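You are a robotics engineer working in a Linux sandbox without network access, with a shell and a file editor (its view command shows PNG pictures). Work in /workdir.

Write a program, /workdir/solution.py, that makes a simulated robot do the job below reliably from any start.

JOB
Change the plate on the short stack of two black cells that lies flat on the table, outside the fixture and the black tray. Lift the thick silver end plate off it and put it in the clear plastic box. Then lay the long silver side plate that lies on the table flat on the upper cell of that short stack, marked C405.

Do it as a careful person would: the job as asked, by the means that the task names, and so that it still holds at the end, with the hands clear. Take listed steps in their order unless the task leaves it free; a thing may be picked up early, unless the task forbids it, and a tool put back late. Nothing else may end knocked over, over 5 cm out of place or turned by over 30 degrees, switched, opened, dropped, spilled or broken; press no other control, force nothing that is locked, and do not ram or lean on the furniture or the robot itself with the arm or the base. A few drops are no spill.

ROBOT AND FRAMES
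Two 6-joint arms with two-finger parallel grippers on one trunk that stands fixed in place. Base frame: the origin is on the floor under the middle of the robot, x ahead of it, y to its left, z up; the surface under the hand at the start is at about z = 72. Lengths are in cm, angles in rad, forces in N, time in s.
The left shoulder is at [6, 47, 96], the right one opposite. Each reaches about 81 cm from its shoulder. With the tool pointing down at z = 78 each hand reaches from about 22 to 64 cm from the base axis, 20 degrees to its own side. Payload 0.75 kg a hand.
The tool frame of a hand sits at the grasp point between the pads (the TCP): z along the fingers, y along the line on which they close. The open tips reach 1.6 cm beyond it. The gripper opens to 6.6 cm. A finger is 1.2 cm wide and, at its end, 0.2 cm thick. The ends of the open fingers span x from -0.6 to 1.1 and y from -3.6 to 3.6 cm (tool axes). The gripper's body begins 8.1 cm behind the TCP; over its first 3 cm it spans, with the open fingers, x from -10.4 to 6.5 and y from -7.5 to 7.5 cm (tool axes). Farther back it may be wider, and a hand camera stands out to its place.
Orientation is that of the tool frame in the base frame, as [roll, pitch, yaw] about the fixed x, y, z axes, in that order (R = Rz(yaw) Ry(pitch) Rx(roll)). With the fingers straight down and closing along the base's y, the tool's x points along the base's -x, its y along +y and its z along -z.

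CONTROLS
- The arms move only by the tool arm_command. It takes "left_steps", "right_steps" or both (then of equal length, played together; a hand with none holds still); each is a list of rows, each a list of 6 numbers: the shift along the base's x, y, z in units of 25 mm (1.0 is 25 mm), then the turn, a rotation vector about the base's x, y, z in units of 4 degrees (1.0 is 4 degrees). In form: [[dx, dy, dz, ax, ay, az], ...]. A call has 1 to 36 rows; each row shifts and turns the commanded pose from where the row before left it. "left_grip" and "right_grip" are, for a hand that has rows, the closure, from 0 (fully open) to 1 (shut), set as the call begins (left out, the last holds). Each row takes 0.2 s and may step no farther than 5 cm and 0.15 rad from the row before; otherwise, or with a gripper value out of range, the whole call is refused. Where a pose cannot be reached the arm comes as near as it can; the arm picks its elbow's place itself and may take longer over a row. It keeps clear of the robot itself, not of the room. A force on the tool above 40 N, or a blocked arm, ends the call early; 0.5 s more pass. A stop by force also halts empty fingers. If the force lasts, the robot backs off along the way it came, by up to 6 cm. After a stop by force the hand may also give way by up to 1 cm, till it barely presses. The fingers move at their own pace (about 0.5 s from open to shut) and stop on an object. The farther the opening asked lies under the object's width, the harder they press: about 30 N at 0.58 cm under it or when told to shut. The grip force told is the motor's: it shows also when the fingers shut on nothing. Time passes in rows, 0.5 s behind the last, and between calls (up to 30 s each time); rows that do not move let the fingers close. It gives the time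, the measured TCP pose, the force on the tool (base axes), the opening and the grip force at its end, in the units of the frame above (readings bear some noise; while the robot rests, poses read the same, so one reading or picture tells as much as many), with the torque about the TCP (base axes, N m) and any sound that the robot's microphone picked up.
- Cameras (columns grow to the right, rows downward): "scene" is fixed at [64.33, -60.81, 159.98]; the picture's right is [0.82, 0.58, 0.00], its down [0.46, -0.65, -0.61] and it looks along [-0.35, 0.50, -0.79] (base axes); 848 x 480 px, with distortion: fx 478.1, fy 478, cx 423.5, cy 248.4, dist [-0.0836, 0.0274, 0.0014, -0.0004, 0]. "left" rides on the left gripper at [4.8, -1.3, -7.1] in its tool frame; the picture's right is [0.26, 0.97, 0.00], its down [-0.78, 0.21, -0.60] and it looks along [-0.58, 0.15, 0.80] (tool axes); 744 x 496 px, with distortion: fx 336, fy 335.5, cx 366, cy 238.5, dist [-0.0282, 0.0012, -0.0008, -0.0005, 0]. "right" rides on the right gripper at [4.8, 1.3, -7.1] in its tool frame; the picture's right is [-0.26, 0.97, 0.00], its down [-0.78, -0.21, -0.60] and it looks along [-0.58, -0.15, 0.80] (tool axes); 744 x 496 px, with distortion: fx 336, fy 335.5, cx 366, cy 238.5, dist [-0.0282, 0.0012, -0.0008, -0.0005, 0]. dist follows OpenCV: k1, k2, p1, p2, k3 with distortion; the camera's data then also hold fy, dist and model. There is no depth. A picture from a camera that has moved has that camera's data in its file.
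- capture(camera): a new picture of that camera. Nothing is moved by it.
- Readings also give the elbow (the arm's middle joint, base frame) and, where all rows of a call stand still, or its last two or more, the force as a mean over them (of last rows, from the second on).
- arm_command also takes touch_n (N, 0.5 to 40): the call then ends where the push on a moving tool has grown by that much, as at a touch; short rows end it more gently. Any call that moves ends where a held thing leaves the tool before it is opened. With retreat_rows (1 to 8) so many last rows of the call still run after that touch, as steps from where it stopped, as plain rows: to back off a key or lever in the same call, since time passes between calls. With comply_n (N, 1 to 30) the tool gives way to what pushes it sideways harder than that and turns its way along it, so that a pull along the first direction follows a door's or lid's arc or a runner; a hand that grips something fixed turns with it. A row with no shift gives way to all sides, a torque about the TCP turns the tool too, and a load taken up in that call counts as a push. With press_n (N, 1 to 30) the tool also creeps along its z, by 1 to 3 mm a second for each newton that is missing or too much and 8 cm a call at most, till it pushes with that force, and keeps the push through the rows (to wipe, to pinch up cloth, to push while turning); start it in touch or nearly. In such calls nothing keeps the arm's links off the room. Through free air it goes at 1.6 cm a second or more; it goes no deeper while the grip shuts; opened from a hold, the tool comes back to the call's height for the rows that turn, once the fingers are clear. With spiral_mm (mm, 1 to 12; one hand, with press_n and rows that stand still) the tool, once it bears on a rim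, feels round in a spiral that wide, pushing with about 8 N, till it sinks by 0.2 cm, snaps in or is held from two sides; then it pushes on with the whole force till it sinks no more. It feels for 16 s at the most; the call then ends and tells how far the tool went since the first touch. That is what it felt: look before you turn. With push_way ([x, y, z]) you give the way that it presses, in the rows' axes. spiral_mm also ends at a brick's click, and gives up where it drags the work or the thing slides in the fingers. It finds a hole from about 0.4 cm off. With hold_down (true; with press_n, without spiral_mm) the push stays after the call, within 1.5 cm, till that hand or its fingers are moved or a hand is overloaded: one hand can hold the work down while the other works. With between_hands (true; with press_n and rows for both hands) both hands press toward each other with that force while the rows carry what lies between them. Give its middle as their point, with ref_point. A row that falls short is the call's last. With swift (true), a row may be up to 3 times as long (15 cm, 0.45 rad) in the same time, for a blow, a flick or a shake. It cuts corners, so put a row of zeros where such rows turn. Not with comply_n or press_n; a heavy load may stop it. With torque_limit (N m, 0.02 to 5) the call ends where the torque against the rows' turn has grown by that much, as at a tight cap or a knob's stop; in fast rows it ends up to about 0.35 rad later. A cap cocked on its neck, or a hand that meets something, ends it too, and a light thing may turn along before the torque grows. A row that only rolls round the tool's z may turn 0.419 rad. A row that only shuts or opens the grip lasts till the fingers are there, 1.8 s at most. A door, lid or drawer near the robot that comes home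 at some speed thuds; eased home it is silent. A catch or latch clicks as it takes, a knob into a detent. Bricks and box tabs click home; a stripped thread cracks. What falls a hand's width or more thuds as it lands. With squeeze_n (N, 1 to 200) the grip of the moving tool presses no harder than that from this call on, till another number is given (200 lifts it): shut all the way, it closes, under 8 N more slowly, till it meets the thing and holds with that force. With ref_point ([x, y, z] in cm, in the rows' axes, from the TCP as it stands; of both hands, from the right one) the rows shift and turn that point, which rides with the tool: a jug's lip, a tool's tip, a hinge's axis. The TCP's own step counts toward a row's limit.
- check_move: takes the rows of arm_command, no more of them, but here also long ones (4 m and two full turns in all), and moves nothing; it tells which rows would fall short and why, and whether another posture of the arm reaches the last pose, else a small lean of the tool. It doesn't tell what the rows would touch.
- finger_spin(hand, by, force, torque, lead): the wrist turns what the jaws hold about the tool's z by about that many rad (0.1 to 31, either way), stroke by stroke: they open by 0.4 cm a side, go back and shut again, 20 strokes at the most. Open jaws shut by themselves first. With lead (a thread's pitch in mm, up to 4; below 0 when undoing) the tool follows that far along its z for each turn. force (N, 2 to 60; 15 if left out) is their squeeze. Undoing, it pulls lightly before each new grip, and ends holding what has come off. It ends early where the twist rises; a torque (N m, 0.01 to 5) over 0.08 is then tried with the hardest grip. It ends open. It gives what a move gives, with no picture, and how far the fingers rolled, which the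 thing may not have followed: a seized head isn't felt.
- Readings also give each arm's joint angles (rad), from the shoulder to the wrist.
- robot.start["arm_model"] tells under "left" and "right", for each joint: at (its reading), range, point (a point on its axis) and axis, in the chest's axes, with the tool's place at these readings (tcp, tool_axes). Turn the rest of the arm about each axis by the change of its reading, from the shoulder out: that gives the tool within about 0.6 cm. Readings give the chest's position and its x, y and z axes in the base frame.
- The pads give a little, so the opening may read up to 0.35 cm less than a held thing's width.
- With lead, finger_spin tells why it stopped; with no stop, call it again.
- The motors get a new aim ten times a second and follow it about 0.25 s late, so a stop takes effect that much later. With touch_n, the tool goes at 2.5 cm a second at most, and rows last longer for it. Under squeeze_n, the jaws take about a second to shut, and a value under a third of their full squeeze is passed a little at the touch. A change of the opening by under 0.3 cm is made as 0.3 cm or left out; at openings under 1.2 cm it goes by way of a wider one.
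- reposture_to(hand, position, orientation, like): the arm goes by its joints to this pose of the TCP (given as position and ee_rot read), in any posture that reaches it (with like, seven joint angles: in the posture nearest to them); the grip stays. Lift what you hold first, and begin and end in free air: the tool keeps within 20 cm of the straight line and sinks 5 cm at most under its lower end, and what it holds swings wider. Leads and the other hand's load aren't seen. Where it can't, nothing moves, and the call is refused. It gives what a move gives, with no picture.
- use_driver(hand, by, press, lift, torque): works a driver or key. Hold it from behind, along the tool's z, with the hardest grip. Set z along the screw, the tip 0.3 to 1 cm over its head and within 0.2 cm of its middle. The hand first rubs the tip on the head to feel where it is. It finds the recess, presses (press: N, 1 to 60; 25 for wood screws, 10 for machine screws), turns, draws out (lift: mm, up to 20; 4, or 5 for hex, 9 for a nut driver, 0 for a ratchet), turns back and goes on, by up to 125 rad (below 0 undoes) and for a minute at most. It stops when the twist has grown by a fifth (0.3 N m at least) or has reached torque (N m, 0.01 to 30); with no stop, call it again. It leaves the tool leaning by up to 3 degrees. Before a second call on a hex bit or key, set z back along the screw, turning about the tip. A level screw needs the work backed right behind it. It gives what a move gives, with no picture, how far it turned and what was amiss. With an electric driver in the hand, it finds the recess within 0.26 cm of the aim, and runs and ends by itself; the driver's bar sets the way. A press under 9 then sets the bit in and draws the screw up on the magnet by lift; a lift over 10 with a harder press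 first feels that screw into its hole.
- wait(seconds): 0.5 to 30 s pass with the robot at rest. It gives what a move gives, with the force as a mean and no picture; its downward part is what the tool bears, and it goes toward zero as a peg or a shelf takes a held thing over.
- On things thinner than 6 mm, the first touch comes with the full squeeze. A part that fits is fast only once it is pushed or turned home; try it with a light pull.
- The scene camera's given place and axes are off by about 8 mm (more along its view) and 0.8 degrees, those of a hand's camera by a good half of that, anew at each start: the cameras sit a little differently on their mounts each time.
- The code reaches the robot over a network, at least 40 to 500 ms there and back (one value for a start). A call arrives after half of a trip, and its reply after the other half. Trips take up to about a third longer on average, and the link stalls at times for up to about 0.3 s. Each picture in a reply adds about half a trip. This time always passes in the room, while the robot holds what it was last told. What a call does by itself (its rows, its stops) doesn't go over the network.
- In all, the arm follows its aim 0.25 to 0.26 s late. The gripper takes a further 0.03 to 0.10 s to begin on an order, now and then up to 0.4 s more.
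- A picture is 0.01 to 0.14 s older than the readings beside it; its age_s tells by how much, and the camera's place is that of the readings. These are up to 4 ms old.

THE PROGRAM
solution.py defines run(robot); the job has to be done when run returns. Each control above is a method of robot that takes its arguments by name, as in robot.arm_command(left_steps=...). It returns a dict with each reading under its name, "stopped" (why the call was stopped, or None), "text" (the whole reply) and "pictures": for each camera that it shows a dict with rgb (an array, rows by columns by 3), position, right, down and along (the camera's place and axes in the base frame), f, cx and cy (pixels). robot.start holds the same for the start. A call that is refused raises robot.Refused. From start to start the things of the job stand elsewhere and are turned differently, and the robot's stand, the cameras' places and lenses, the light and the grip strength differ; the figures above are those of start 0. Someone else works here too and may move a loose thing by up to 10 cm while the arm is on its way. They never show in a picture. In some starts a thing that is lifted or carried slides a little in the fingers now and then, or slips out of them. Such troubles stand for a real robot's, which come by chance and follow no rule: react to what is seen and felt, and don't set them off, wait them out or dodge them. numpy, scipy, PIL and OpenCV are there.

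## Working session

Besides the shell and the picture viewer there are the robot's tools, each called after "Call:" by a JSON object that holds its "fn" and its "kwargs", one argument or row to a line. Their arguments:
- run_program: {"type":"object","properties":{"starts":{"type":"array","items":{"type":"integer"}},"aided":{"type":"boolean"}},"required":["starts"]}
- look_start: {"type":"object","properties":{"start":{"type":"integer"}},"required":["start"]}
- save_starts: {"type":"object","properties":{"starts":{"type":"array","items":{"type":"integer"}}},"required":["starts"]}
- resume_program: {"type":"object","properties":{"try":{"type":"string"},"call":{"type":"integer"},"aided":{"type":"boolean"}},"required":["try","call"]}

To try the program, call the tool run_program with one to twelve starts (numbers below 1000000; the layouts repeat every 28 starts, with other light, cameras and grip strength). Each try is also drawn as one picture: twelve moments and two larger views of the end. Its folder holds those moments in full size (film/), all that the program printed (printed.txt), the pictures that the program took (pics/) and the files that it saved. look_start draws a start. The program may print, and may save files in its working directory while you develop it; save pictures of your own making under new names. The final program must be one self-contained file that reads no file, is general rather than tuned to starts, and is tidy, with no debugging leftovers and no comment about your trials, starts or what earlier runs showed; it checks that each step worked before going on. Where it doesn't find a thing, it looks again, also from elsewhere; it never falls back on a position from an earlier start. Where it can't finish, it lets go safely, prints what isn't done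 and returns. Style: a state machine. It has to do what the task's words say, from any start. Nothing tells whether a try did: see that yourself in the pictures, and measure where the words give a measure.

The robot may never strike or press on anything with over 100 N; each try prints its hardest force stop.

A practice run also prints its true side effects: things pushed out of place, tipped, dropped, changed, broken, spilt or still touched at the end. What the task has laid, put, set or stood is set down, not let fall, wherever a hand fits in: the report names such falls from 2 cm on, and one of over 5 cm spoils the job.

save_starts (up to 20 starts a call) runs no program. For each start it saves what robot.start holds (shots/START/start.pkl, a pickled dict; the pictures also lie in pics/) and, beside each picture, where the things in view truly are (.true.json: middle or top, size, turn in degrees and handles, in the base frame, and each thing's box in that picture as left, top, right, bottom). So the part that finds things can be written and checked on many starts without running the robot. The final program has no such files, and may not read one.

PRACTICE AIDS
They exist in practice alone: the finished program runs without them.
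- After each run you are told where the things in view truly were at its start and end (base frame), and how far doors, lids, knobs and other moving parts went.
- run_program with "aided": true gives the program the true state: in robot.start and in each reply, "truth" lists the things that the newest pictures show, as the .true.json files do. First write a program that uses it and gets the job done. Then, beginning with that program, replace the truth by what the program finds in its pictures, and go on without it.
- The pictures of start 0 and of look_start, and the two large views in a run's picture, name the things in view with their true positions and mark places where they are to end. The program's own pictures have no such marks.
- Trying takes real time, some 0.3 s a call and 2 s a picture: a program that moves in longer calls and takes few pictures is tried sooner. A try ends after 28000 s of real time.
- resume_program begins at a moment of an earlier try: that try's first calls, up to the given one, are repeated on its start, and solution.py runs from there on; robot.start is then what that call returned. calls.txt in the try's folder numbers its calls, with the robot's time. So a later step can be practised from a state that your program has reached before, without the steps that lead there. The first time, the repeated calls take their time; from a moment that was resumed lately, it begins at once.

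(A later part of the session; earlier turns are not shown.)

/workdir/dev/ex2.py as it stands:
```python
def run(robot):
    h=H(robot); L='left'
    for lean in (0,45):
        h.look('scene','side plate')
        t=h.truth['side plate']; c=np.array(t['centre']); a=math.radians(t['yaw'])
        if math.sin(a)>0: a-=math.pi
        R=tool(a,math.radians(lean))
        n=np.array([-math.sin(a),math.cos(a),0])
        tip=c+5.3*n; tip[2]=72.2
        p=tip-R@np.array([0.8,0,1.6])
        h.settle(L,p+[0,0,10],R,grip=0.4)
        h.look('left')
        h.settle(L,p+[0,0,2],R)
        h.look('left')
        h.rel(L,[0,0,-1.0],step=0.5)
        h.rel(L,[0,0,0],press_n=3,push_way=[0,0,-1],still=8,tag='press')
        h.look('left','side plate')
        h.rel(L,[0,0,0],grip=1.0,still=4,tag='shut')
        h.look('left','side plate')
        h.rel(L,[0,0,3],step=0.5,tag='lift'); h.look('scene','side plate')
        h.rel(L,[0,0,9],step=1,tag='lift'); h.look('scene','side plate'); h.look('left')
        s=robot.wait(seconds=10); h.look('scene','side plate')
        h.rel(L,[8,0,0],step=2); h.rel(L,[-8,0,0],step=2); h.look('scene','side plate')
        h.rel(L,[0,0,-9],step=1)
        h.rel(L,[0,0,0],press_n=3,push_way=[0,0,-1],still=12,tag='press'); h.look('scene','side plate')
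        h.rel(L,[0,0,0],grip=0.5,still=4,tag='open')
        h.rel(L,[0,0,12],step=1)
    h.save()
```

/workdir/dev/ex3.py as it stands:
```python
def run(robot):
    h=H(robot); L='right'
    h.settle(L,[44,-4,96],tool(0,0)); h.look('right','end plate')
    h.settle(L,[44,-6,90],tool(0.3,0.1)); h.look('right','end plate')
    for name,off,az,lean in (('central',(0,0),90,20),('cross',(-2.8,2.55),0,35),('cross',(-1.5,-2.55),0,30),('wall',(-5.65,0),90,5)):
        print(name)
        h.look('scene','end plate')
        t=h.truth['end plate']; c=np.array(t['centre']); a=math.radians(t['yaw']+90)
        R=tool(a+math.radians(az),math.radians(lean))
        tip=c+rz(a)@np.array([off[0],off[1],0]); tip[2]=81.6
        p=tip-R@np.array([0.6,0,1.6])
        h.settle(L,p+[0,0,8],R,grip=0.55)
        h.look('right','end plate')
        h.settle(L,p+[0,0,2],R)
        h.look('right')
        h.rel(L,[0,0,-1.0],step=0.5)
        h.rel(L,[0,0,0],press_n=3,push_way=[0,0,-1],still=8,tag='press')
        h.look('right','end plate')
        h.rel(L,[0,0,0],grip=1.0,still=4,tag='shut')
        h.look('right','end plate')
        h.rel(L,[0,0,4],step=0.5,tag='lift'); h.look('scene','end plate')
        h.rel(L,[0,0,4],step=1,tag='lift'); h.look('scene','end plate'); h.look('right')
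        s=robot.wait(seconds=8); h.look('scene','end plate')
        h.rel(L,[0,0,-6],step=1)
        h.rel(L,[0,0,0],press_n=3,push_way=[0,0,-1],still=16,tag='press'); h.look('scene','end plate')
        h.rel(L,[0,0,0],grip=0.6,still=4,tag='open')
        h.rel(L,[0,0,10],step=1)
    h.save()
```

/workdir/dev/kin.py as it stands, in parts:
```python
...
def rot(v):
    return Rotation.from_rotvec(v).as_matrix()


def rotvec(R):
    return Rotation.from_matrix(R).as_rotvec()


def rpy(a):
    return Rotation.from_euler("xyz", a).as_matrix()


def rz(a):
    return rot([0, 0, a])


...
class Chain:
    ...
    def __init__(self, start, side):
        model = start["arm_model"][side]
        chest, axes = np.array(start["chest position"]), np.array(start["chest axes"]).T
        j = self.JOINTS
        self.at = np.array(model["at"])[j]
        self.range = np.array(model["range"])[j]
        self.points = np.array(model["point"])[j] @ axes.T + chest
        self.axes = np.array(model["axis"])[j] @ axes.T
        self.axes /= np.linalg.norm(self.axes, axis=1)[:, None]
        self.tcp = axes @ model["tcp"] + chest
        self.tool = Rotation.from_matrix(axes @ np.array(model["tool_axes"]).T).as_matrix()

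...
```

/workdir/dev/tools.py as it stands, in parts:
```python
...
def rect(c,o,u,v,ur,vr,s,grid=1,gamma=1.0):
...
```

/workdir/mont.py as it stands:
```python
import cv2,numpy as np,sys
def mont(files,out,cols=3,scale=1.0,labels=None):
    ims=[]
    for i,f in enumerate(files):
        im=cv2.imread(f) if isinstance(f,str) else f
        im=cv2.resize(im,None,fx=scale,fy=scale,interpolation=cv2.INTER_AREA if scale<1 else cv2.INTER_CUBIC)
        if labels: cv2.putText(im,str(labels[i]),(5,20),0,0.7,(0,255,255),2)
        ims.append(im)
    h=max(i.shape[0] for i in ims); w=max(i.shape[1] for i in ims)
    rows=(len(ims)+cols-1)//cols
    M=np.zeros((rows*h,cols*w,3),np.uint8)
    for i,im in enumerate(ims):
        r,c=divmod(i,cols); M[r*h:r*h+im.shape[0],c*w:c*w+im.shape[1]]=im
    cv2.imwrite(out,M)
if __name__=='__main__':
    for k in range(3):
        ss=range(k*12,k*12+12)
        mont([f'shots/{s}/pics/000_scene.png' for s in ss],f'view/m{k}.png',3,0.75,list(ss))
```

View /workdir/view/a.png

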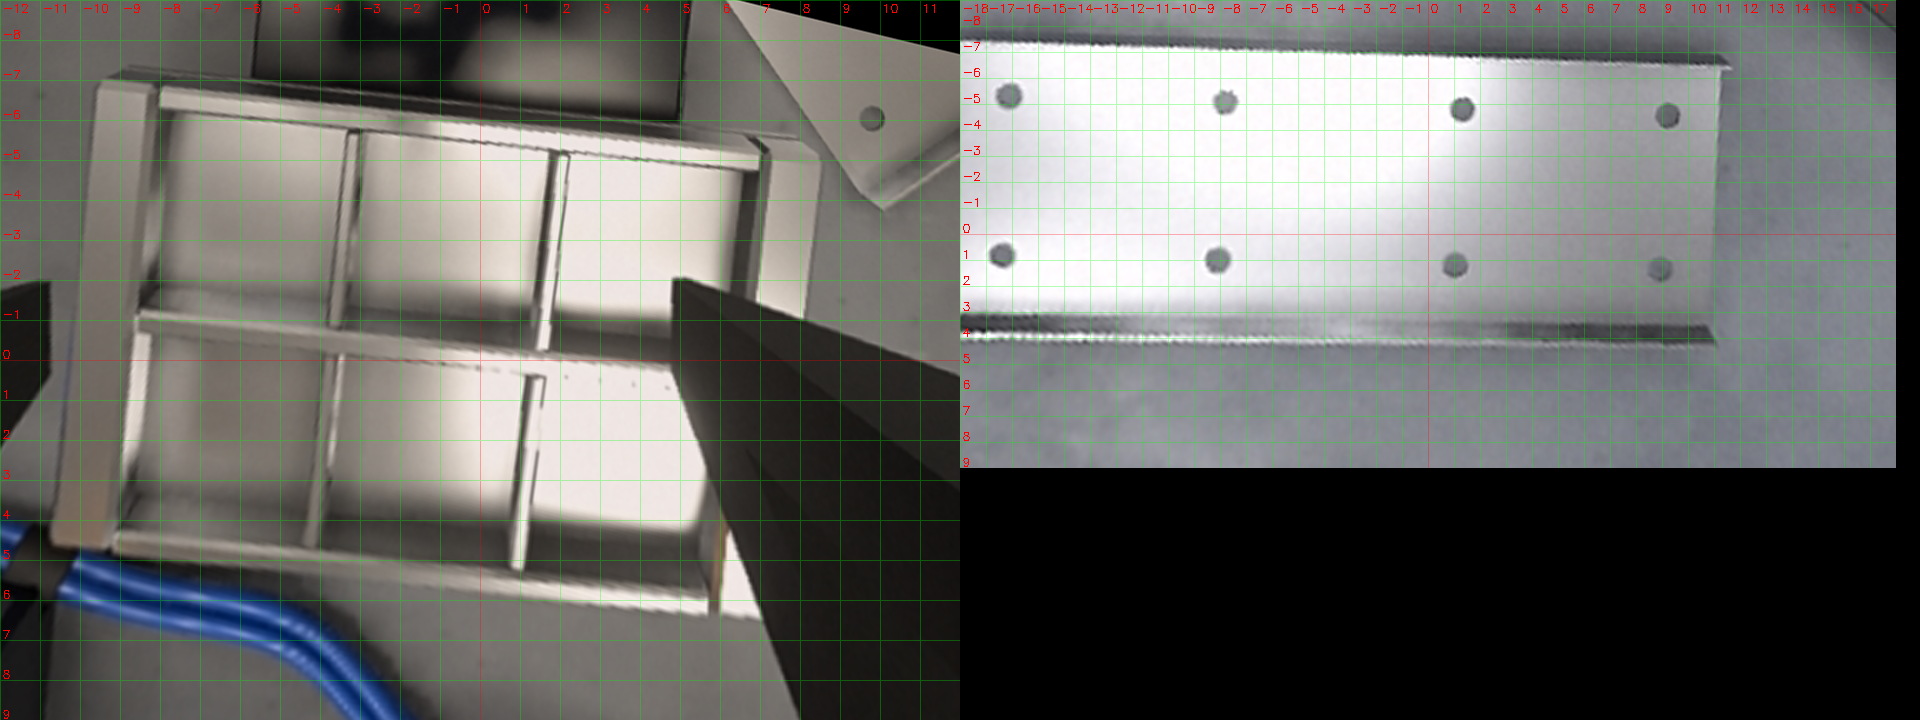

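```bash
cd /workdir; cat > dev/vis.py <<'E'


# ---------------------------------------------------------------- shapes

def line(a, b, step, facing=(0, 0, 0)):
    """Samples of a straight edge: point, tangent, and the side it is seen from (zero: any)."""
    a, b = np.array(a, float), np.array(b, float)
    length = np.linalg.norm(b - a)
    n = max(2, round(length / step))
    return [np.r_[a + (b - a) * (i + 0.5) / n, (b - a) / length, facing] for i in range(n)]


def arc(centre, radius, first, last, n):
    angles = first + (last - first) * (np.arange(n) + 0.5) / n
    return [np.r_[np.add(centre, [radius * math.cos(a), radius * math.sin(a), 0]),
                  -math.sin(a), math.cos(a), 0, 0, 0, 0] for a in angles]


def along(half, y, z, step, outer=False):
    """A pair of lengthwise edges at +y and -y."""
    return [e for s in (1, -1) for e in line([-half, s * y, z], [half, s * y, z], step, (0, s * outer, 0))]


def across(x, half, z, step, outer=False):
    """A pair of crosswise edges at +x and -x."""
    return [e for s in (1, -1) for e in line([s * x, -half, z], [s * x, half, z], step, (s * outer, 0, 0))]


def rounded(x, y, z, radius, step):
    edges = along(x - radius, y, z, step) + across(x, y - radius, z, step)
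    for k, (sx, sy) in enumerate([(1, 1), (-1, 1), (-1, -1), (1, -1)]):
        centre = [sx * (x - radius), sy * (y - radius), z]
        edges += arc(centre, radius, k * math.pi / 2, (k + 1) * math.pi / 2, 5)
    return edges


class Shape:
    """A part's size and visible edges; the origin is the middle of its underside, x its long axis."""

    def __init__(self, name, size, edges):
        self.name = name
        self.size = np.array(size)
        self.points, self.tangents, self.facing = np.split(np.array(edges), 3, axis=1)
        self.corners = np.array([[x, y, z] for x in (-0.5, 0.5) for y in (-0.5, 0.5) for z in (0, 1)]) * size


END_PLATE = Shape("end plate", (18.2, 11.8, 2.0),
                  along(9.0, 5.8, 2.0, 0.9) + along(7.5, 5.25, 2.0, 1.2) + along(7.5, 0.27, 2.0, 1.0)
                  + across(9.08, 5.7, 2.0, 0.7) + across(7.6, 5.3, 2.0, 0.9)
                  + across(2.78, 5.1, 1.95, 1.0) + across(2.42, 5.1, 1.95, 1.0)
                  + along(9.0, 5.9, 0.0, 1.5, True) + across(9.1, 5.7, 0.0, 1.2, True))
SIDE_PLATE = Shape("side plate", (29.0, 10.8, 1.6),
                   along(14.5, 5.32, 1.6, 0.9) + along(14.5, 5.32, 0.1, 1.2) + across(14.5, 5.2, 0.1, 0.5)
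                   + [e for x in (-12.6, -4.55, 4.55, 12.6) for y in (-3.0, 3.0)
                      for e in arc([x, y, 0.15], 0.47, 0, 2 * math.pi, 8)])
STACK = Shape("stack", (18.2, 11.8, 9.0),
              along(9.0, 5.9, 9.0, 0.6) + across(9.1, 5.8, 9.0, 0.5)
              + along(9.0, 5.9, 0.0, 0.9, True) + across(9.1, 5.8, 0.0, 0.8, True))
BOX = Shape("box", (32.1, 24.1, 16.2),
            rounded(15.95, 11.95, 15.8, 5.0, 1.0) + rounded(14.8, 10.8, 16.0, 3.9, 1.0)
            + rounded(13.1, 9.1, 0.2, 3.3, 1.2))


class Thing:
    """A shape at a pose in the base frame, with the quality of the match that put it there."""

    def __init__(self, shape, position, R, quality=0.0):
        self.shape, self.position, self.R, self.quality = shape, np.array(position, float), R, quality

    @property
    def yaw(self):
        return math.atan2(self.R[1, 0], self.R[0, 0])

    @property
    def tilt(self):
        return math.acos(min(1.0, self.R[2, 2]))

    def world(self, local):
        return np.asarray(local) @ self.R.T + self.position

    def local(self, world):
        return (np.asarray(world) - self.position) @ self.R


# ---------------------------------------------------------------- vision

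class Camera:
    """A camera's lens and pose; `pivot` is the point about which its pose may be turned wrongly."""

    def __init__(self, lens, position, R, pivot):
        self.lens, self.position, self.R, self.pivot = lens, position, R, pivot

    def turned(self, turn):
        return Camera(self.lens, self.pivot + turn @ (self.position - self.pivot), self.R @ turn.T, self.pivot)

    def project(self, points):
        fx, fy, cx, cy, k1, k2, p1, p2, k3 = self.lens
        q = (points - self.position) @ self.R.T
        depth = np.maximum(q[..., 2], 0.3)
        x, y = q[..., 0] / depth, q[..., 1] / depth
        r2 = np.minimum(x * x + y * y, 3.0)
        gain = 1 + r2 * (k1 + r2 * (k2 + r2 * k3))
        u = x * gain + 2 * p1 * x * y + p2 * (r2 + 2 * np.minimum(x * x, 3.0))
        v = y * gain + 2 * p2 * x * y + p1 * (r2 + 2 * np.minimum(y * y, 3.0))
        return np.stack([fx * u + cx, fy * v + cy], -1)


def blur(image, sigma):
    return cv2.GaussianBlur(image, (0, 0), sigma)


def edge_field(image, free):
    """Edge direction (as a doubled angle) times a contrast-free strength, per pixel."""
    smooth = blur(image, 0.8)
    gx, gy = cv2.Sobel(smooth, cv2.CV_32F, 1, 0), cv2.Sobel(smooth, cv2.CV_32F, 0, 1)
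    xx, yy, xy = (gx * gx).sum(2), (gy * gy).sum(2), (gx * gy).sum(2)
    energy = xx + yy
    noise = np.percentile(energy[free], 30) if free.any() else 0.0
    field = np.dstack([xx - yy, 2 * xy]) / (0.5 * energy + blur(energy, 2.0) + 6 * noise + 4)[..., None]
    return (field * free[..., None]).astype(np.float32)


class View:
    """One picture, with the parts of it that are hidden."""

    def __init__(self, picture, pivot=None):
        position = np.array(picture["position"], float)
        lens = [picture["f"], picture.get("fy", picture["f"]), picture["cx"], picture["cy"],
                *picture.get("dist", [0] * 5)]
        R = Rotation.from_matrix([picture["right"], picture["down"], picture["along"]]).as_matrix()
        self.camera = Camera(lens, position, R, position if pivot is None else pivot)
        self.rgb = picture["rgb"]
        self.image = self.rgb.astype(np.float32) @ np.array(
            [[0.33, 0.25], [0.34, 0.0], [0.33, -0.25]], np.float32)
        self.free = np.zeros(self.rgb.shape[:2], np.uint8)
        self.free[3:-3, 3:-3] = 1

    def without(self, bodies, camera=None, margin=3):
        """A copy in which whatever lies behind the given convex bodies is hidden."""
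        view = copy.copy(self)
        view.free = self.free.copy()
        for body in bodies:
            hull = cv2.convexHull(np.clip((camera or self.camera).project(body), -9000, 9000).astype(np.int32))
            cv2.fillConvexPoly(view.free, hull, 0)
            cv2.polylines(view.free, [hull], True, 0, 2 * margin)
        return view

    def flat_field(self, camera, xs, ys, z):
        """The edge field of the picture laid out on a level plane."""
        grid = np.stack(np.broadcast_arrays(xs[None, :], ys[:, None], z), -1)
        pixels = camera.project(grid).astype(np.float32)
        free = cv2.remap(self.free, pixels, None, cv2.INTER_NEAREST) > 0
        return edge_field(cv2.remap(self.image, pixels, None, cv2.INTER_LINEAR), free)


def seen_edges(thing, camera):
    shape = thing.shape
    keep = np.einsum("ij,ij->i", thing.local(camera.position) - shape.points, shape.facing) >= 0
    return shape.points[keep], shape.tangents[keep]


def sweep(view, camera, shape, area, z, yaws, count):
    """The best few level poses of a shape with its middle in an area (x0, x1, y0, y1)."""
    cell = 0.5
    pad = math.ceil(np.linalg.norm(shape.size[:2]) / 2 / cell) + 1
    nx, ny = round((area[1] - area[0]) / cell) + 1, round((area[3] - area[2]) / cell) + 1
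    xs = area[0] + (np.arange(2 * (nx + 2 * pad)) / 2 - pad) * cell
    ys = area[2] + (np.arange(2 * (ny + 2 * pad)) / 2 - pad) * cell
    layers = {}
    best, best_yaw = np.full((ny, nx), -1.0), np.zeros((ny, nx))
    for yaw in yaws:
        middle = Thing(shape, [(area[0] + area[1]) / 2, (area[2] + area[3]) / 2, z], rz(yaw))
        points, tangents = seen_edges(middle, camera)
        offsets = np.round((points @ middle.R.T)[:, :2] / cell).astype(int) + pad
        angles = np.round(2 * (np.arctan2(tangents[:, 1], tangents[:, 0]) + yaw) % (2 * math.pi), 2)
        total, maps = np.zeros((ny, nx), np.float32), {}
        for (i, j), height, angle in zip(offsets, np.round(points[:, 2] / 0.8) * 0.8, angles):
            if height not in layers:
                layers[height] = blur(view.flat_field(camera, xs, ys, z + height), 1.3)[::2, ::2]
            if (height, angle) not in maps:
                field = layers[height]
                maps[height, angle] = -math.cos(angle) * field[..., 0] - math.sin(angle) * field[..., 1]
            total += maps[height, angle][j:j + ny, i:i + nx]
        total /= len(points)
        best_yaw[total > best] = yaw
        best = np.maximum(best, total)
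    found = []
    for _ in range(count):
        j, i = np.unravel_index(best.argmax(), best.shape)
        found.append(Thing(shape, [area[0] + i * cell, area[2] + j * cell, z], rz(best_yaw[j, i]), best[j, i]))
        best[max(0, j - 3):j + 4, max(0, i - 3):i + 4] = -1
    return found


class Matcher:
    """Fits a thing's pose and the camera's turn to the edges of one picture.

    The nine unknowns are the thing's shift and turn and the camera's turn, all in base axes.
    """

    def __init__(self, view):
        self.view = view
        field = edge_field(view.image, view.free > 0)
        self.fields = {s: blur(field, s) for s in (0.7, 1.5, 3.0, 5.0)}
        self.rng = np.random.default_rng(0)

    def pose(self, base, x):
        return (Thing(base.shape, base.position + x[:3], rot(x[3:6]) @ base.R),
                self.view.camera.turned(rot(x[6:])))

    def linearise(self, base, x):
        thing, camera = self.pose(base, x)
        points, tangents = seen_edges(thing, camera)
        pixels = camera.project(thing.world(points))
        way = camera.project(thing.world(points + 0.05 * tangents)) - pixels
        angle = np.arctan2(way[:, 1], way[:, 0]) + math.pi / 2
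        slopes = []
        for step in np.eye(9) * 1e-4:
            moved, turned = self.pose(base, x + step)
            slopes.append((turned.project(moved.world(points)) - pixels) / 1e-4)
        return pixels, angle, np.array(slopes)

    def response(self, sigma, pixels, angle):
        field = cv2.remap(self.fields[sigma], pixels.astype(np.float32), None, cv2.INTER_LINEAR)
        return field[..., 0] * np.cos(2 * angle) + field[..., 1] * np.sin(2 * angle)

    def visible(self, pixels):
        return cv2.remap(self.view.free, pixels[None].astype(np.float32), None, cv2.INTER_NEAREST)[0] > 0

    def refine(self, base, x, spread, sigmas):
        """Climb from x to the best match; `spread` is how far each unknown is expected from zero."""
        for sigma in sigmas:
            pixels, angle, slopes = self.linearise(base, x)
            seen = self.visible(pixels)
            if seen.sum() < 20:
                return x, -1.0, 0.0
            normal = (slopes[..., 0] * np.cos(angle) + slopes[..., 1] * np.sin(angle))[:, seen]
            stiffness = normal @ normal.T / seen.sum()
            step = np.zeros(9)
            for reach in np.array([1.0, 0.8, 0.6, 0.45, 0.3, 0.2]) * (sigma + 0.5):
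                cloud = np.linalg.cholesky(np.linalg.inv(stiffness / reach ** 2 + np.diag(6 / spread ** 2)))
                steps = step + self.rng.normal(size=(160, 9)) @ cloud.T
                moved = pixels + (steps @ slopes.reshape(9, -1)).reshape(len(steps), -1, 2)
                scores = self.response(sigma, moved, angle).sum(1) / seen.sum() * math.sqrt(sigma + 0.3)
                scores -= 0.004 * (((x + steps) / spread) ** 2).sum(1)
                step = steps[np.argsort(scores)[-12:]].mean(0)
            x = x + step
        pixels, angle, _ = self.linearise(base, x)
        share = self.visible(pixels).mean()
        return x, self.response(0.7, pixels[None], angle).mean() / max(share, 0.4), share
E
sed -i '1i import copy' dev/kin.py
cat > dev/lib.py <<'E'
import sys,json,time,pickle,glob; sys.path.insert(0,'/workdir'); sys.path.insert(0,'/workdir/dev')
exec(open('/workdir/dev/kin.py').read()); exec(open('/workdir/dev/vis.py').read())
from mont import mont
np.set_printoptions(suppress=True,precision=2,linewidth=200)
def truth_things(tl):
    T={}
    for t in tl:
        p=np.array([*t['centre'][:2],t['foot_top_z'][0]]); R=rz(np.radians(t['yaw']))
        if t['name']=='end plate': T['end plate']=Thing(END_PLATE,p,R)
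        if t['name']=='side plate': T['side plate']=Thing(SIDE_PLATE,p,R)
        if t['name']=='reject box': T['box']=Thing(BOX,p,R)
        if t['name']=='battery cell': T['stack']=Thing(STACK,[p[0],p[1]-0.2,72],R)
    return T
def shot(s):
    d=pickle.load(open(f'/workdir/shots/{s}/start.pkl','rb'))
    return d,truth_things(json.load(open(f'/workdir/shots/{s}/pics/000_scene.true.json'))['things'])
def draw(view,items,scale=1):
    im=view.rgb[...,::-1].copy(); im[view.free==0]=im[view.free==0]//2+np.array([40,0,0],np.uint8)
    im=cv2.resize(im,None,fx=scale,fy=scale,interpolation=cv2.INTER_CUBIC)
    for th,cam,col in items:
        P,_=seen_edges(th,cam)
        for u in cam.project(th.world(P)):
            if abs(u).max()<5000: cv2.circle(im,tuple(np.round((u+0.5)*scale-0.5).astype(int)),1 if scale>1 else 0,col,-1) if scale>1 else cv2.circle(im,tuple(np.round(u).astype(int)),1,col,-1)
    return im
def dyaw(a,b): return np.degrees((a-b+np.pi/2)%np.pi-np.pi/2)
E
cat > dev/t1.py <<'E'
exec(open('/workdir/dev/lib.py').read())
D=np.radians
for s in range(40):
    d,T=shot(s); v=View(d['pictures']['scene']); out=f'{s:2d}'; t0=time.time()
    for shape,area,z in((END_PLATE,(30,75,-25,25),81),(BOX,(20,65,-50,5),72),(SIDE_PLATE,(20,80,-5,50),72),(STACK,(30,75,-25,25),72)):
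        vv=v if shape is not STACK else v.without([ep.world(ep.shape.corners)],margin=1)
        m=Matcher(vv)
        C=sweep(vv,v.camera,shape,area,z,D(np.arange(0,180,3)),5); res=[]
        for c in C:
            x,q,sh=m.refine(c,np.zeros(9),np.array([3,3,0.5,1e-4,1e-4,0.1,1e-4,1e-4,1e-4]),(1.5,0.7))
            th,_=m.pose(c,x); res.append((q,th,c.quality))
        res.sort(key=lambda r:-r[0]); th=res[0][1]; tr=T[shape.name]
        if shape is END_PLATE: ep=th
        other=[r[0] for r in res if np.linalg.norm(r[1].position-th.position)>2.5]
        e=th.position-tr.position
        out+=f' |{"!!" if np.linalg.norm(e)>3.5 else "  "}{e[0]:5.1f}{e[1]:5.1f}{e[2]:5.1f}{dyaw(th.yaw,tr.yaw):5.1f} q{res[0][0]:.2f}/{max(other+[0]):.2f}'
    print(out,'%.1f'%(time.time()-t0))
E
python3 dev/t1.py
```

```text
 0 |    0.7 -1.4 -0.3  0.1 q0.61/0.35 |    0.9 -1.7  0.5 -0.0 q0.58/0.28 |    0.8 -1.2 -0.2 -0.1 q0.58/0.29 |    0.7 -1.2 -0.4  0.6 q0.67/0.38 0.8
 1 |    0.5 -0.1 -0.2 -0.2 q0.46/0.31 |    0.3 -0.0  0.4 -1.0 q0.36/0.28 |    0.6 -0.0  0.0  0.4 q0.70/0.37 |    0.7 -0.1 -0.4  0.0 q0.57/0.41 0.7
 2 |    1.6 -0.7 -0.5  0.8 q0.56/0.35 |    1.9 -1.7  0.0 -0.9 q0.41/0.29 |    1.3 -1.2 -0.6  0.8 q0.61/0.29 |    1.8 -0.9 -0.4  0.7 q0.68/0.52 0.9
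 3 |    0.7 -1.3 -0.1 -0.1 q0.45/0.33 |    0.5 -1.6  0.3  0.2 q0.58/0.32 |    2.2 -0.8 -0.2  2.0 q0.30/0.27 |!!-11.7-24.2 -0.0 -0.1 q0.37/0.37 0.8
 4 |   -1.9  1.1 -0.4 -0.3 q0.54/0.35 |   -1.7  1.1  0.5 -0.1 q0.55/0.00 |   -1.9  1.2  0.0 -0.2 q0.51/0.00 |   -2.0  1.2 -0.4  0.2 q0.61/0.40 0.8
 5 |   -0.3 -0.6 -0.2  0.1 q0.58/0.38 |    0.3  0.1  0.7  0.2 q0.49/0.24 |   -0.5 -0.8 -0.3  0.9 q0.66/0.33 |   -0.2 -0.7 -0.3  0.2 q0.69/0.56 0.7
 6 |   -1.8  0.3  0.0  0.3 q0.59/0.34 |   -1.3 -0.0  1.0  0.1 q0.55/0.32 |   -2.1  0.3  0.5  0.2 q0.57/0.29 |   -1.7  0.3  0.3  0.5 q0.75/0.37 0.7
 7 |    0.5 -0.6 -1.1 -0.2 q0.49/0.32 |    0.6 -0.3 -0.5 -0.1 q0.60/0.29 |    1.0 -1.2 -0.9  0.0 q0.42/0.28 |    0.6 -0.3 -1.5 -0.3 q0.61/0.33 0.7
 8 |    0.2 -0.3 -1.0 -0.2 q0.49/0.33 |    0.3 -0.0 -0.6 -0.1 q0.66/0.36 |    0.4 -0.4 -1.0 -0.3 q0.62/0.27 |!!-11.8 -5.1 -0.1 -0.3 q0.43/0.41 0.7
 9 |   -2.0 -1.0  0.6 -0.2 q0.60/0.36 |   -1.8 -0.9  1.0  0.0 q0.40/0.26 |   -2.1 -1.1  0.4  0.4 q0.66/0.33 |   -2.0 -1.3  0.4  0.3 q0.74/0.61 0.7
10 |   -0.7 -2.7 -0.1 -0.1 q0.49/0.39 |   -0.6 -2.4  0.3 -0.6 q0.44/0.22 |   -0.5 -2.9 -0.0 -0.7 q0.74/0.45 |!! -6.3 23.1 -0.3  8.3 q0.50/0.49 0.7
11 |    0.2 -0.2  0.0  0.2 q0.55/0.35 |    0.4 -0.6  0.1  1.0 q0.41/0.29 |    0.1 -0.6  0.1  0.5 q0.59/0.33 |    0.3 -1.0 -0.3  0.4 q0.72/0.49 0.8
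12 |    0.5  1.4 -0.0 -1.1 q0.61/0.33 |!!  2.1  2.5  1.8 -0.3 q0.53/0.00 |    1.5  1.4  0.4 -0.9 q0.50/0.28 |    0.6  1.4 -0.0 -1.1 q0.66/0.41 0.8
13 |   -0.1 -0.2  0.3  0.4 q0.42/0.30 |    0.0 -0.3  0.2 -0.4 q0.51/0.28 |!!  1.0  5.5 -0.3  0.5 q0.28/0.21 |!!-21.3-11.6  0.5 -0.1 q0.33/0.33 0.8
14 |   -0.1  1.1  0.2 -0.1 q0.54/0.35 |!! 22.5-17.3 -0.1-86.7 q0.32/0.31 |   -0.2  0.6 -0.1  0.6 q0.62/0.34 |    0.0  1.0  0.3 -0.5 q0.65/0.45 0.8
15 |   -2.1 -1.4 -0.1  0.3 q0.42/0.33 |   -1.8 -1.2  0.6  0.2 q0.48/0.35 |   -2.3 -1.3  0.3  0.3 q0.80/0.41 |!! -8.0-21.6 -0.7-89.8 q0.40/0.38 0.7
16 |    0.7  0.8 -0.4  1.4 q0.53/0.34 |    1.1  0.3  0.7  0.9 q0.46/0.32 |    0.3  0.8  0.3  0.1 q0.46/0.31 |    1.0  0.8  0.2  1.1 q0.66/0.37 0.8
17 |    1.2  0.5  0.4 -0.0 q0.44/0.34 |    1.2  0.8  1.3 -0.1 q0.45/0.28 |    1.4  0.9  1.2 -0.1 q0.63/0.32 |!!  6.2 20.4  0.3 86.6 q0.42/0.41 0.7
18 |    1.3  0.3  0.0 -0.4 q0.52/0.37 |    1.1  1.0  0.3 -1.2 q0.27/0.20 |    1.6  0.3 -0.2  0.3 q0.64/0.31 |    1.5  0.5  0.3 -0.6 q0.64/0.41 0.7
19 |    1.0  0.5  0.1 -0.2 q0.57/0.34 |    1.3  0.9  0.9  0.4 q0.39/0.25 |    1.1  0.7  0.5  0.5 q0.63/0.30 |    1.3  0.7  0.5 -0.3 q0.64/0.51 0.7
20 |    0.2  0.9  0.2  0.0 q0.57/0.36 |    0.5  0.8  0.8  0.5 q0.47/0.29 |    0.2  1.5  0.9  0.1 q0.73/0.40 |    0.4  1.0  0.8  0.0 q0.65/0.31 0.7
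21 |    1.0 -0.8 -0.1  0.7 q0.53/0.36 |    1.3 -2.2 -0.1 -0.1 q0.31/0.28 |    0.6 -1.7 -0.8  1.2 q0.58/0.31 |    0.9 -2.0 -1.3 -0.2 q0.69/0.53 0.8
22 |   -0.5  0.3 -0.5  0.3 q0.41/0.34 |    0.1  0.8 -0.9  0.3 q0.58/0.31 |   -0.6  0.5 -0.3  0.3 q0.39/0.28 |   -0.2  1.2 -1.2  0.9 q0.52/0.32 0.7
23 |   -1.9 -0.4  0.2 -0.1 q0.57/0.32 |   -1.6 -0.6  0.5  0.9 q0.45/0.30 |   -2.0 -0.4  0.6  0.1 q0.71/0.36 |   -1.9 -0.5  0.1  0.0 q0.72/0.38 0.8
24 |    0.9  0.4 -0.2 -0.4 q0.50/0.33 |    0.8  0.3  0.9 -0.6 q0.65/0.35 |    1.1  0.6  0.3 -0.9 q0.64/0.30 |    0.9  0.5 -0.3 -0.1 q0.72/0.40 0.7
25 |   -0.5  0.1 -0.1 -0.7 q0.58/0.32 |   -0.6  0.5 -0.1 -1.3 q0.54/0.36 |   -0.2  0.1 -0.3 -0.6 q0.75/0.39 |   -0.5 -0.2 -0.5 -0.7 q0.67/0.43 0.7
26 |   -0.4 -0.6 -0.6  0.5 q0.59/0.34 |    0.2 -0.2  0.2  0.7 q0.48/0.29 |   -0.7 -1.0 -0.9  1.1 q0.72/0.40 |   -0.6 -0.8 -1.2  0.7 q0.75/0.39 0.7
27 |   -0.0  0.9 -0.5  0.3 q0.47/0.37 |    0.1  1.2 -0.2 -0.4 q0.37/0.26 |   -0.1  1.1 -0.1  0.6 q0.60/0.37 |    0.1  1.1 -0.5  0.5 q0.58/0.38 0.7
28 |    1.6 -1.1 -0.3 -0.3 q0.42/0.33 |    1.4 -0.9 -0.2 -0.3 q0.45/0.25 |    1.8 -1.2 -0.3 -0.5 q0.39/0.28 |    1.6 -1.2 -0.5 -0.1 q0.65/0.33 0.7
29 |   -0.2 -0.6 -0.3 -0.2 q0.42/0.30 |    0.5  0.1  0.3 -0.1 q0.50/0.00 |   -0.4 -1.6 -0.9  0.5 q0.62/0.30 |   -0.3 -1.8 -1.3  0.3 q0.70/0.43 0.7
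30 |    1.3  0.7  0.1 -0.1 q0.53/0.34 |    1.5  0.4  0.4 -0.3 q0.52/0.00 |    1.5  0.9  0.5 -0.0 q0.47/0.25 |    1.4  1.0  0.2  0.4 q0.58/0.46 0.8
31 |   -1.7  0.0 -0.2 -0.3 q0.57/0.35 |   -1.4  0.4  0.8  0.2 q0.49/0.34 |   -1.6  0.4  0.4 -0.6 q0.65/0.33 |   -1.6  0.3  0.2 -0.1 q0.64/0.34 0.8
32 |    0.8  0.7 -0.8 -0.4 q0.54/0.36 |!! 24.2-25.8 -0.2 89.0 q0.41/0.36 |    1.1  0.7 -0.7 -0.3 q0.65/0.33 |    0.8  0.0 -1.7 -1.2 q0.70/0.57 0.7
33 |   -0.7 -1.0 -0.6 -0.1 q0.58/0.35 |   -0.2 -1.2  0.4  0.0 q0.56/0.00 |   -0.8 -1.1 -0.6 -0.6 q0.55/0.26 |   -0.7 -0.7 -0.7  0.2 q0.62/0.41 0.7
34 |   -0.4 -1.5  0.3 -0.1 q0.50/0.40 |   -0.6 -2.2  0.6  1.1 q0.34/0.21 |   -0.2 -1.3  0.1 -0.1 q0.70/0.36 |   -0.2 -2.0 -0.1  0.1 q0.65/0.46 0.7
35 |   -1.1  0.6 -0.7 -0.0 q0.48/0.34 |   -0.8  0.4  0.0  0.0 q0.39/0.27 |   -0.9  0.5 -0.1  0.4 q0.34/0.28 |   -0.7  0.5 -0.6  0.1 q0.67/0.33 0.7
36 |   -0.9 -2.5 -0.2  0.1 q0.41/0.28 |   -0.5 -1.2 -0.3  2.1 q0.46/0.23 |   -1.1 -2.3 -0.6  0.3 q0.42/0.21 |   -1.0 -0.4 -1.4  0.9 q0.59/0.40 0.7
37 |    0.3  0.9 -0.4  0.4 q0.62/0.33 |    0.8  0.6  0.4  0.4 q0.62/0.31 |    0.3  0.9 -0.6  1.0 q0.58/0.35 |    0.5  0.9 -0.4  0.7 q0.62/0.38 0.7
38 |    1.9 -0.8 -0.3  0.1 q0.55/0.37 |    2.3 -0.5  0.0 -1.4 q0.36/0.27 |    2.0 -0.6  0.6 -0.3 q0.76/0.39 |    2.2 -0.6  0.3  0.5 q0.65/0.48 0.7
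39 |   -0.6  0.6 -0.6  0.3 q0.53/0.41 |   -0.2  0.9 -0.2 -0.0 q0.43/0.27 |   -0.7  0.1 -0.8  0.3 q0.63/0.31 |   -0.6  0.2 -1.0  0.3 q0.67/0.47 0.7
```

```bash
cd /workdir; cat >> dev/vis.py <<'E'


FINGER = np.array([[-0.1, 0.0, 1.7], [1.1, 0.0, 1.7], [-0.1, 0.25, 1.7], [1.1, 0.25, 1.7],
                   [-2.7, 0.5, -4.3], [2.9, 0.5, -4.3], [-2.7, 2.8, -4.3], [2.9, 2.8, -4.3],
                   [2.7, 0.4, -3.2], [2.7, 2.6, -3.2], [-2.0, 0.7, -7.0], [2.0, 0.7, -7.0], [2.0, 2.8, -7.0]])


def fingers(opening):
    """The two fingers as convex bodies in the tool frame."""
    return [(FINGER + [0, opening / 2, 0]) * [1, s, 1] for s in (1, -1)]
E
cat > dev/t2.py <<'E'
exec(open('/workdir/dev/lib.py').read())
D=np.radians
ims=[]
for side in('left','right'):
    M=[]
    for s in range(40):
        d,T=shot(s); v=View(d['pictures'][side]); g=v.image[...,0]; M.append(g<55)
    m=(np.mean(M,0)*255).astype(np.uint8); im=cv2.cvtColor(255-m,cv2.COLOR_GRAY2BGR)
    p=np.array(d[side+'_position']); R=rpy(d[side+'_ee_rot'])
    for f in fingers(6.6):
        for u in v.camera.project(f@R.T+p): cv2.circle(im,tuple(np.round(u).astype(int)),3,(0,0,255),-1)
    ims.append(im)
mont(ims,'view/a.png',2,1.2)
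for s in range(24):
    d,T=shot(s); out=f'{s:2d}'
    for side,name in(('left','side plate'),('right','end plate')):
        p=np.array(d[side+'_position']); R=rpy(d[side+'_ee_rot'])
        v=View(d['pictures'][side],p).without([f@R.T+p for f in fingers(6.6)],margin=12)
        tr=T[name]; m=Matcher(v); res=[]
        for wx in(-3,0,3):
          for wy in(-3,0,3):
            w=D([wx,wy,0]); cam=v.camera.turned(rot(w)); x,y,z=tr.position
            for c in sweep(v,cam,tr.shape,(x-3,x+3,y-3,y+3),z,tr.yaw+D(np.arange(-9,10,3)),1): res.append((c.quality,c,w))
        res.sort(key=lambda r:-r[0]); rr=[]
        for q,c,w in res[:3]:
            x0=np.r_[c.position-tr.position,0,0,c.yaw-tr.yaw,w]; x0[5]=np.radians(dyaw(c.yaw,tr.yaw))
            x,q,sh=m.refine(tr,x0,np.array([2,2,0.6,1e-4,1e-4,0.2,0.06,0.06,1e-4]),(5.0,3.0,3.0,1.5,1.5,0.7,0.7))
            rr.append((q*max(sh,0.4),q,sh,x))
        _,q,sh,x=max(rr,key=lambda r:r[0])
        th,cam=m.pose(tr,x); back=rz(-x[5]); pos=p+back@(th.position-p)
        out+=f' | q{q:.2f} sh{sh:.2f} dp{pos-tr.position} w{np.degrees(rotvec(back@rot(x[6:]))).round(1)}'.ljust(66)
    print(out)
E
python3 dev/t2.py
```

```text
 0 | q0.67 sh0.89 dp[-0.36  0.48 -0.27] w[-2.5  1.9 -1. ]            | q0.59 sh0.51 dp[-0.92 -0.16 -0.59] w[-1.2 -0.5  0.8]           
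 1 | q0.62 sh0.81 dp[-0.58 -0.49  0.08] w[-0.1 -2.4 -0.6]            | q0.51 sh0.41 dp[ 0.64 -0.22 -0.77] w[-4.4  1.1  0.7]           
 2 | q0.70 sh1.00 dp[-0.21  1.17  0.73] w[ 0.7 -5.9 -3.3]            | q0.58 sh0.44 dp[ 0.17  1.03 -0.55] w[ 3.1  4.9 -0.7]           
 3 | q0.65 sh0.81 dp[ 0.04 -1.84 -0.25] w[-1.2  3.7 -2.7]            | q0.54 sh0.55 dp[-0.02 -0.25 -1.11] w[ 0.6  0.9 -0.8]           
 4 | q0.66 sh1.00 dp[ 0.64 -0.08  0.29] w[-1.7 -0.2 -1.5]            | q0.52 sh0.62 dp[-1.09  1.66 -0.75] w[-2.1  0.1  5.8]           
 5 | q0.67 sh0.67 dp[ 0.28  1.07 -0.66] w[-0.5  2.1  3.3]            | q0.54 sh0.84 dp[ 1.05 -2.05 -0.59] w[ 0.4 -2.5 -1.9]           
 6 | q0.73 sh0.84 dp[ 0.38  0.17 -0.27] w[-0.2 -0.2 -0.3]            | q0.51 sh0.89 dp[ 0.45 -1.31 -0.13] w[ 1.4  1.9 -3.6]           
 7 | q0.67 sh0.95 dp[-0.92 -1.61  0.35] w[3.2 1.7 2.7]               | q0.31 sh0.15 dp[ 9.37 -4.87 -0.66] w[-7.4 -7.8 -4. ]           
 8 | q0.58 sh0.76 dp[-0.71 -1.03  0.07] w[-0.8  1.7  0.1]            | q0.52 sh0.69 dp[ 0.05 -1.28 -0.62] w[-0.5 -4.5  5.3]           
 9 | q0.67 sh1.00 dp[-0.49 -0.38 -0.33] w[ 0.5 -1.5 -1. ]            | q0.60 sh0.52 dp[-1.31  0.45 -0.5 ] w[-3.8 -0.3 -1.1]           
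10 | q0.75 sh1.00 dp[ 0.19  0.35 -0.24] w[ 1.4 -3.3 -0.9]            | q0.55 sh0.39 dp[ 0.02 -0.87 -0.89] w[ 1.4 -1.4 -1.9]           
11 | q0.67 sh1.00 dp[ 0.81 -0.73 -0.04] w[-0.2  3.9  3.9]            | q0.56 sh0.75 dp[-0.85  0.6  -0.98] w[1.7 0.8 7.2]              
12 | q0.69 sh0.93 dp[-0.14 -1.02 -0.18] w[ 0.9 -0.5 -1.9]            | q0.52 sh0.77 dp[-0.15 -1.09 -0.52] w[-0.4  0.2  2.4]           
13 | q0.62 sh0.85 dp[-0.6  -0.33 -0.28] w[ 1.  -1.1 -5.3]            | q0.59 sh0.40 dp[ 0.52 -0.9  -0.8 ] w[-3.5  0.4 -4.5]           
14 | q0.58 sh0.81 dp[ 1.18 -0.39  0.74] w[ 0.6 -6.8 -4. ]            | q0.34 sh0.16 dp[ 9.06 -1.56 -0.39] w[-9.7 -9.3 -3.1]           
15 | q0.63 sh0.82 dp[-0.4   1.38 -0.38] w[-2.1 -2.2 -0.3]            | q0.52 sh0.34 dp[ 0.12 -1.75 -0.95] w[-4.6 -2.7  0.9]           
16 | q0.57 sh0.86 dp[ 0.45  0.67 -0.68] w[ 0.4 -2.3 -0.4]            | q0.53 sh0.46 dp[ 1.6 -1.1 -0.9] w[ 0.9  0.6 -2.3]              
17 | q0.65 sh0.81 dp[-0.26 -0.38  0.15] w[-0.5  2.4 -2.5]            | q0.35 sh0.26 dp[ 2.89 -7.19 -0.51] w[ -3.7 -13.   -6.9]        
18 | q0.71 sh0.81 dp[-0.87 -0.33  0.12] w[1.8 0.5 2.6]               | q0.54 sh0.76 dp[ 0.2  -1.81 -0.65] w[ 1.2 -0.9 -0.8]           
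19 | q0.61 sh0.96 dp[-1.06 -0.37 -0.2 ] w[ 0.1 -0.5  2.5]            | q0.49 sh0.39 dp[-0.23  0.38 -0.71] w[-3.7  1.5 -3. ]           
20 | q0.59 sh0.83 dp[ 0.44 -0.43 -0.86] w[-0.8 -0.8 -1.3]            | q0.61 sh0.42 dp[ 0.14 -1.68 -1.15] w[ 0.5  0.7 -3.1]           
21 | q0.63 sh0.71 dp[-0.42 -1.12 -0.38] w[ 1.6 -2.  -2.4]            | q0.39 sh0.23 dp[ 4.66 -3.14 -0.4 ] w[-6.6 -7.  -3.3]           
22 | q0.65 sh1.00 dp[-0.02 -1.16  0.19] w[-1.8  3.4 -2.3]            | q0.52 sh0.59 dp[ 0.22  0.   -0.95] w[ 0.   0.4 -3.4]           
23 | q0.76 sh1.00 dp[ 0.18 -0.98 -0.32] w[0.5 3.1 0.3]               | q0.56 sh0.50 dp[ 0.37 -0.59 -0.83] w[-0.9  0.3 -0.6]           
```

View /workdir/view/a.png

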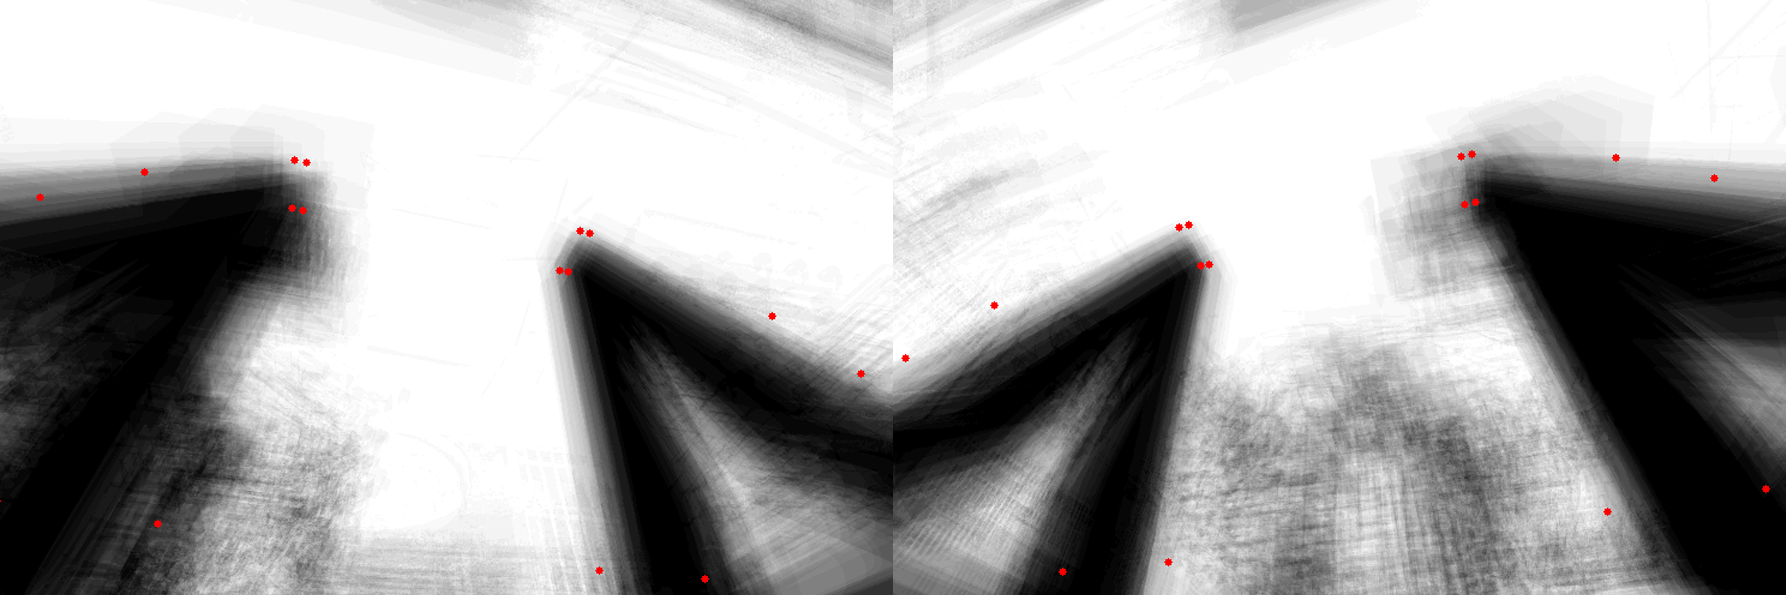

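```bash
cd /workdir; cat > dev/t3.py <<'E'
exec(open('/workdir/dev/lib.py').read())
import tools
ims=[]
X=np.array([1,0,0]);Y=np.array([0,1,0])
for s,z,ur,vr in((4,83.3,(-20,30),(-70,0)),(28,83.3,(-20,30),(-70,0)),(8,77,(35,85),(25,95)),(12,77,(35,85),(25,95))):
    d,T=shot(s); c=d['pictures']['scene']; print(s,T['stack'].position,c['position'])
    ims.append(tools.rect(c,[0,0,z],X,Y,ur,vr,9,5,0.6))
mont(ims,'view/a.png',4)
E
python3 dev/t3.py
```

```text
4 [53. -3. 72.] [141.17 -18.4  160.62]
28 [53. -8. 72.] [ 23.71 -15.83 220.86]
8 [53. -8. 72.] [ 58.98 -22.22 182.64]
12 [53. -3. 72.] [120.68  12.71 141.15]
```

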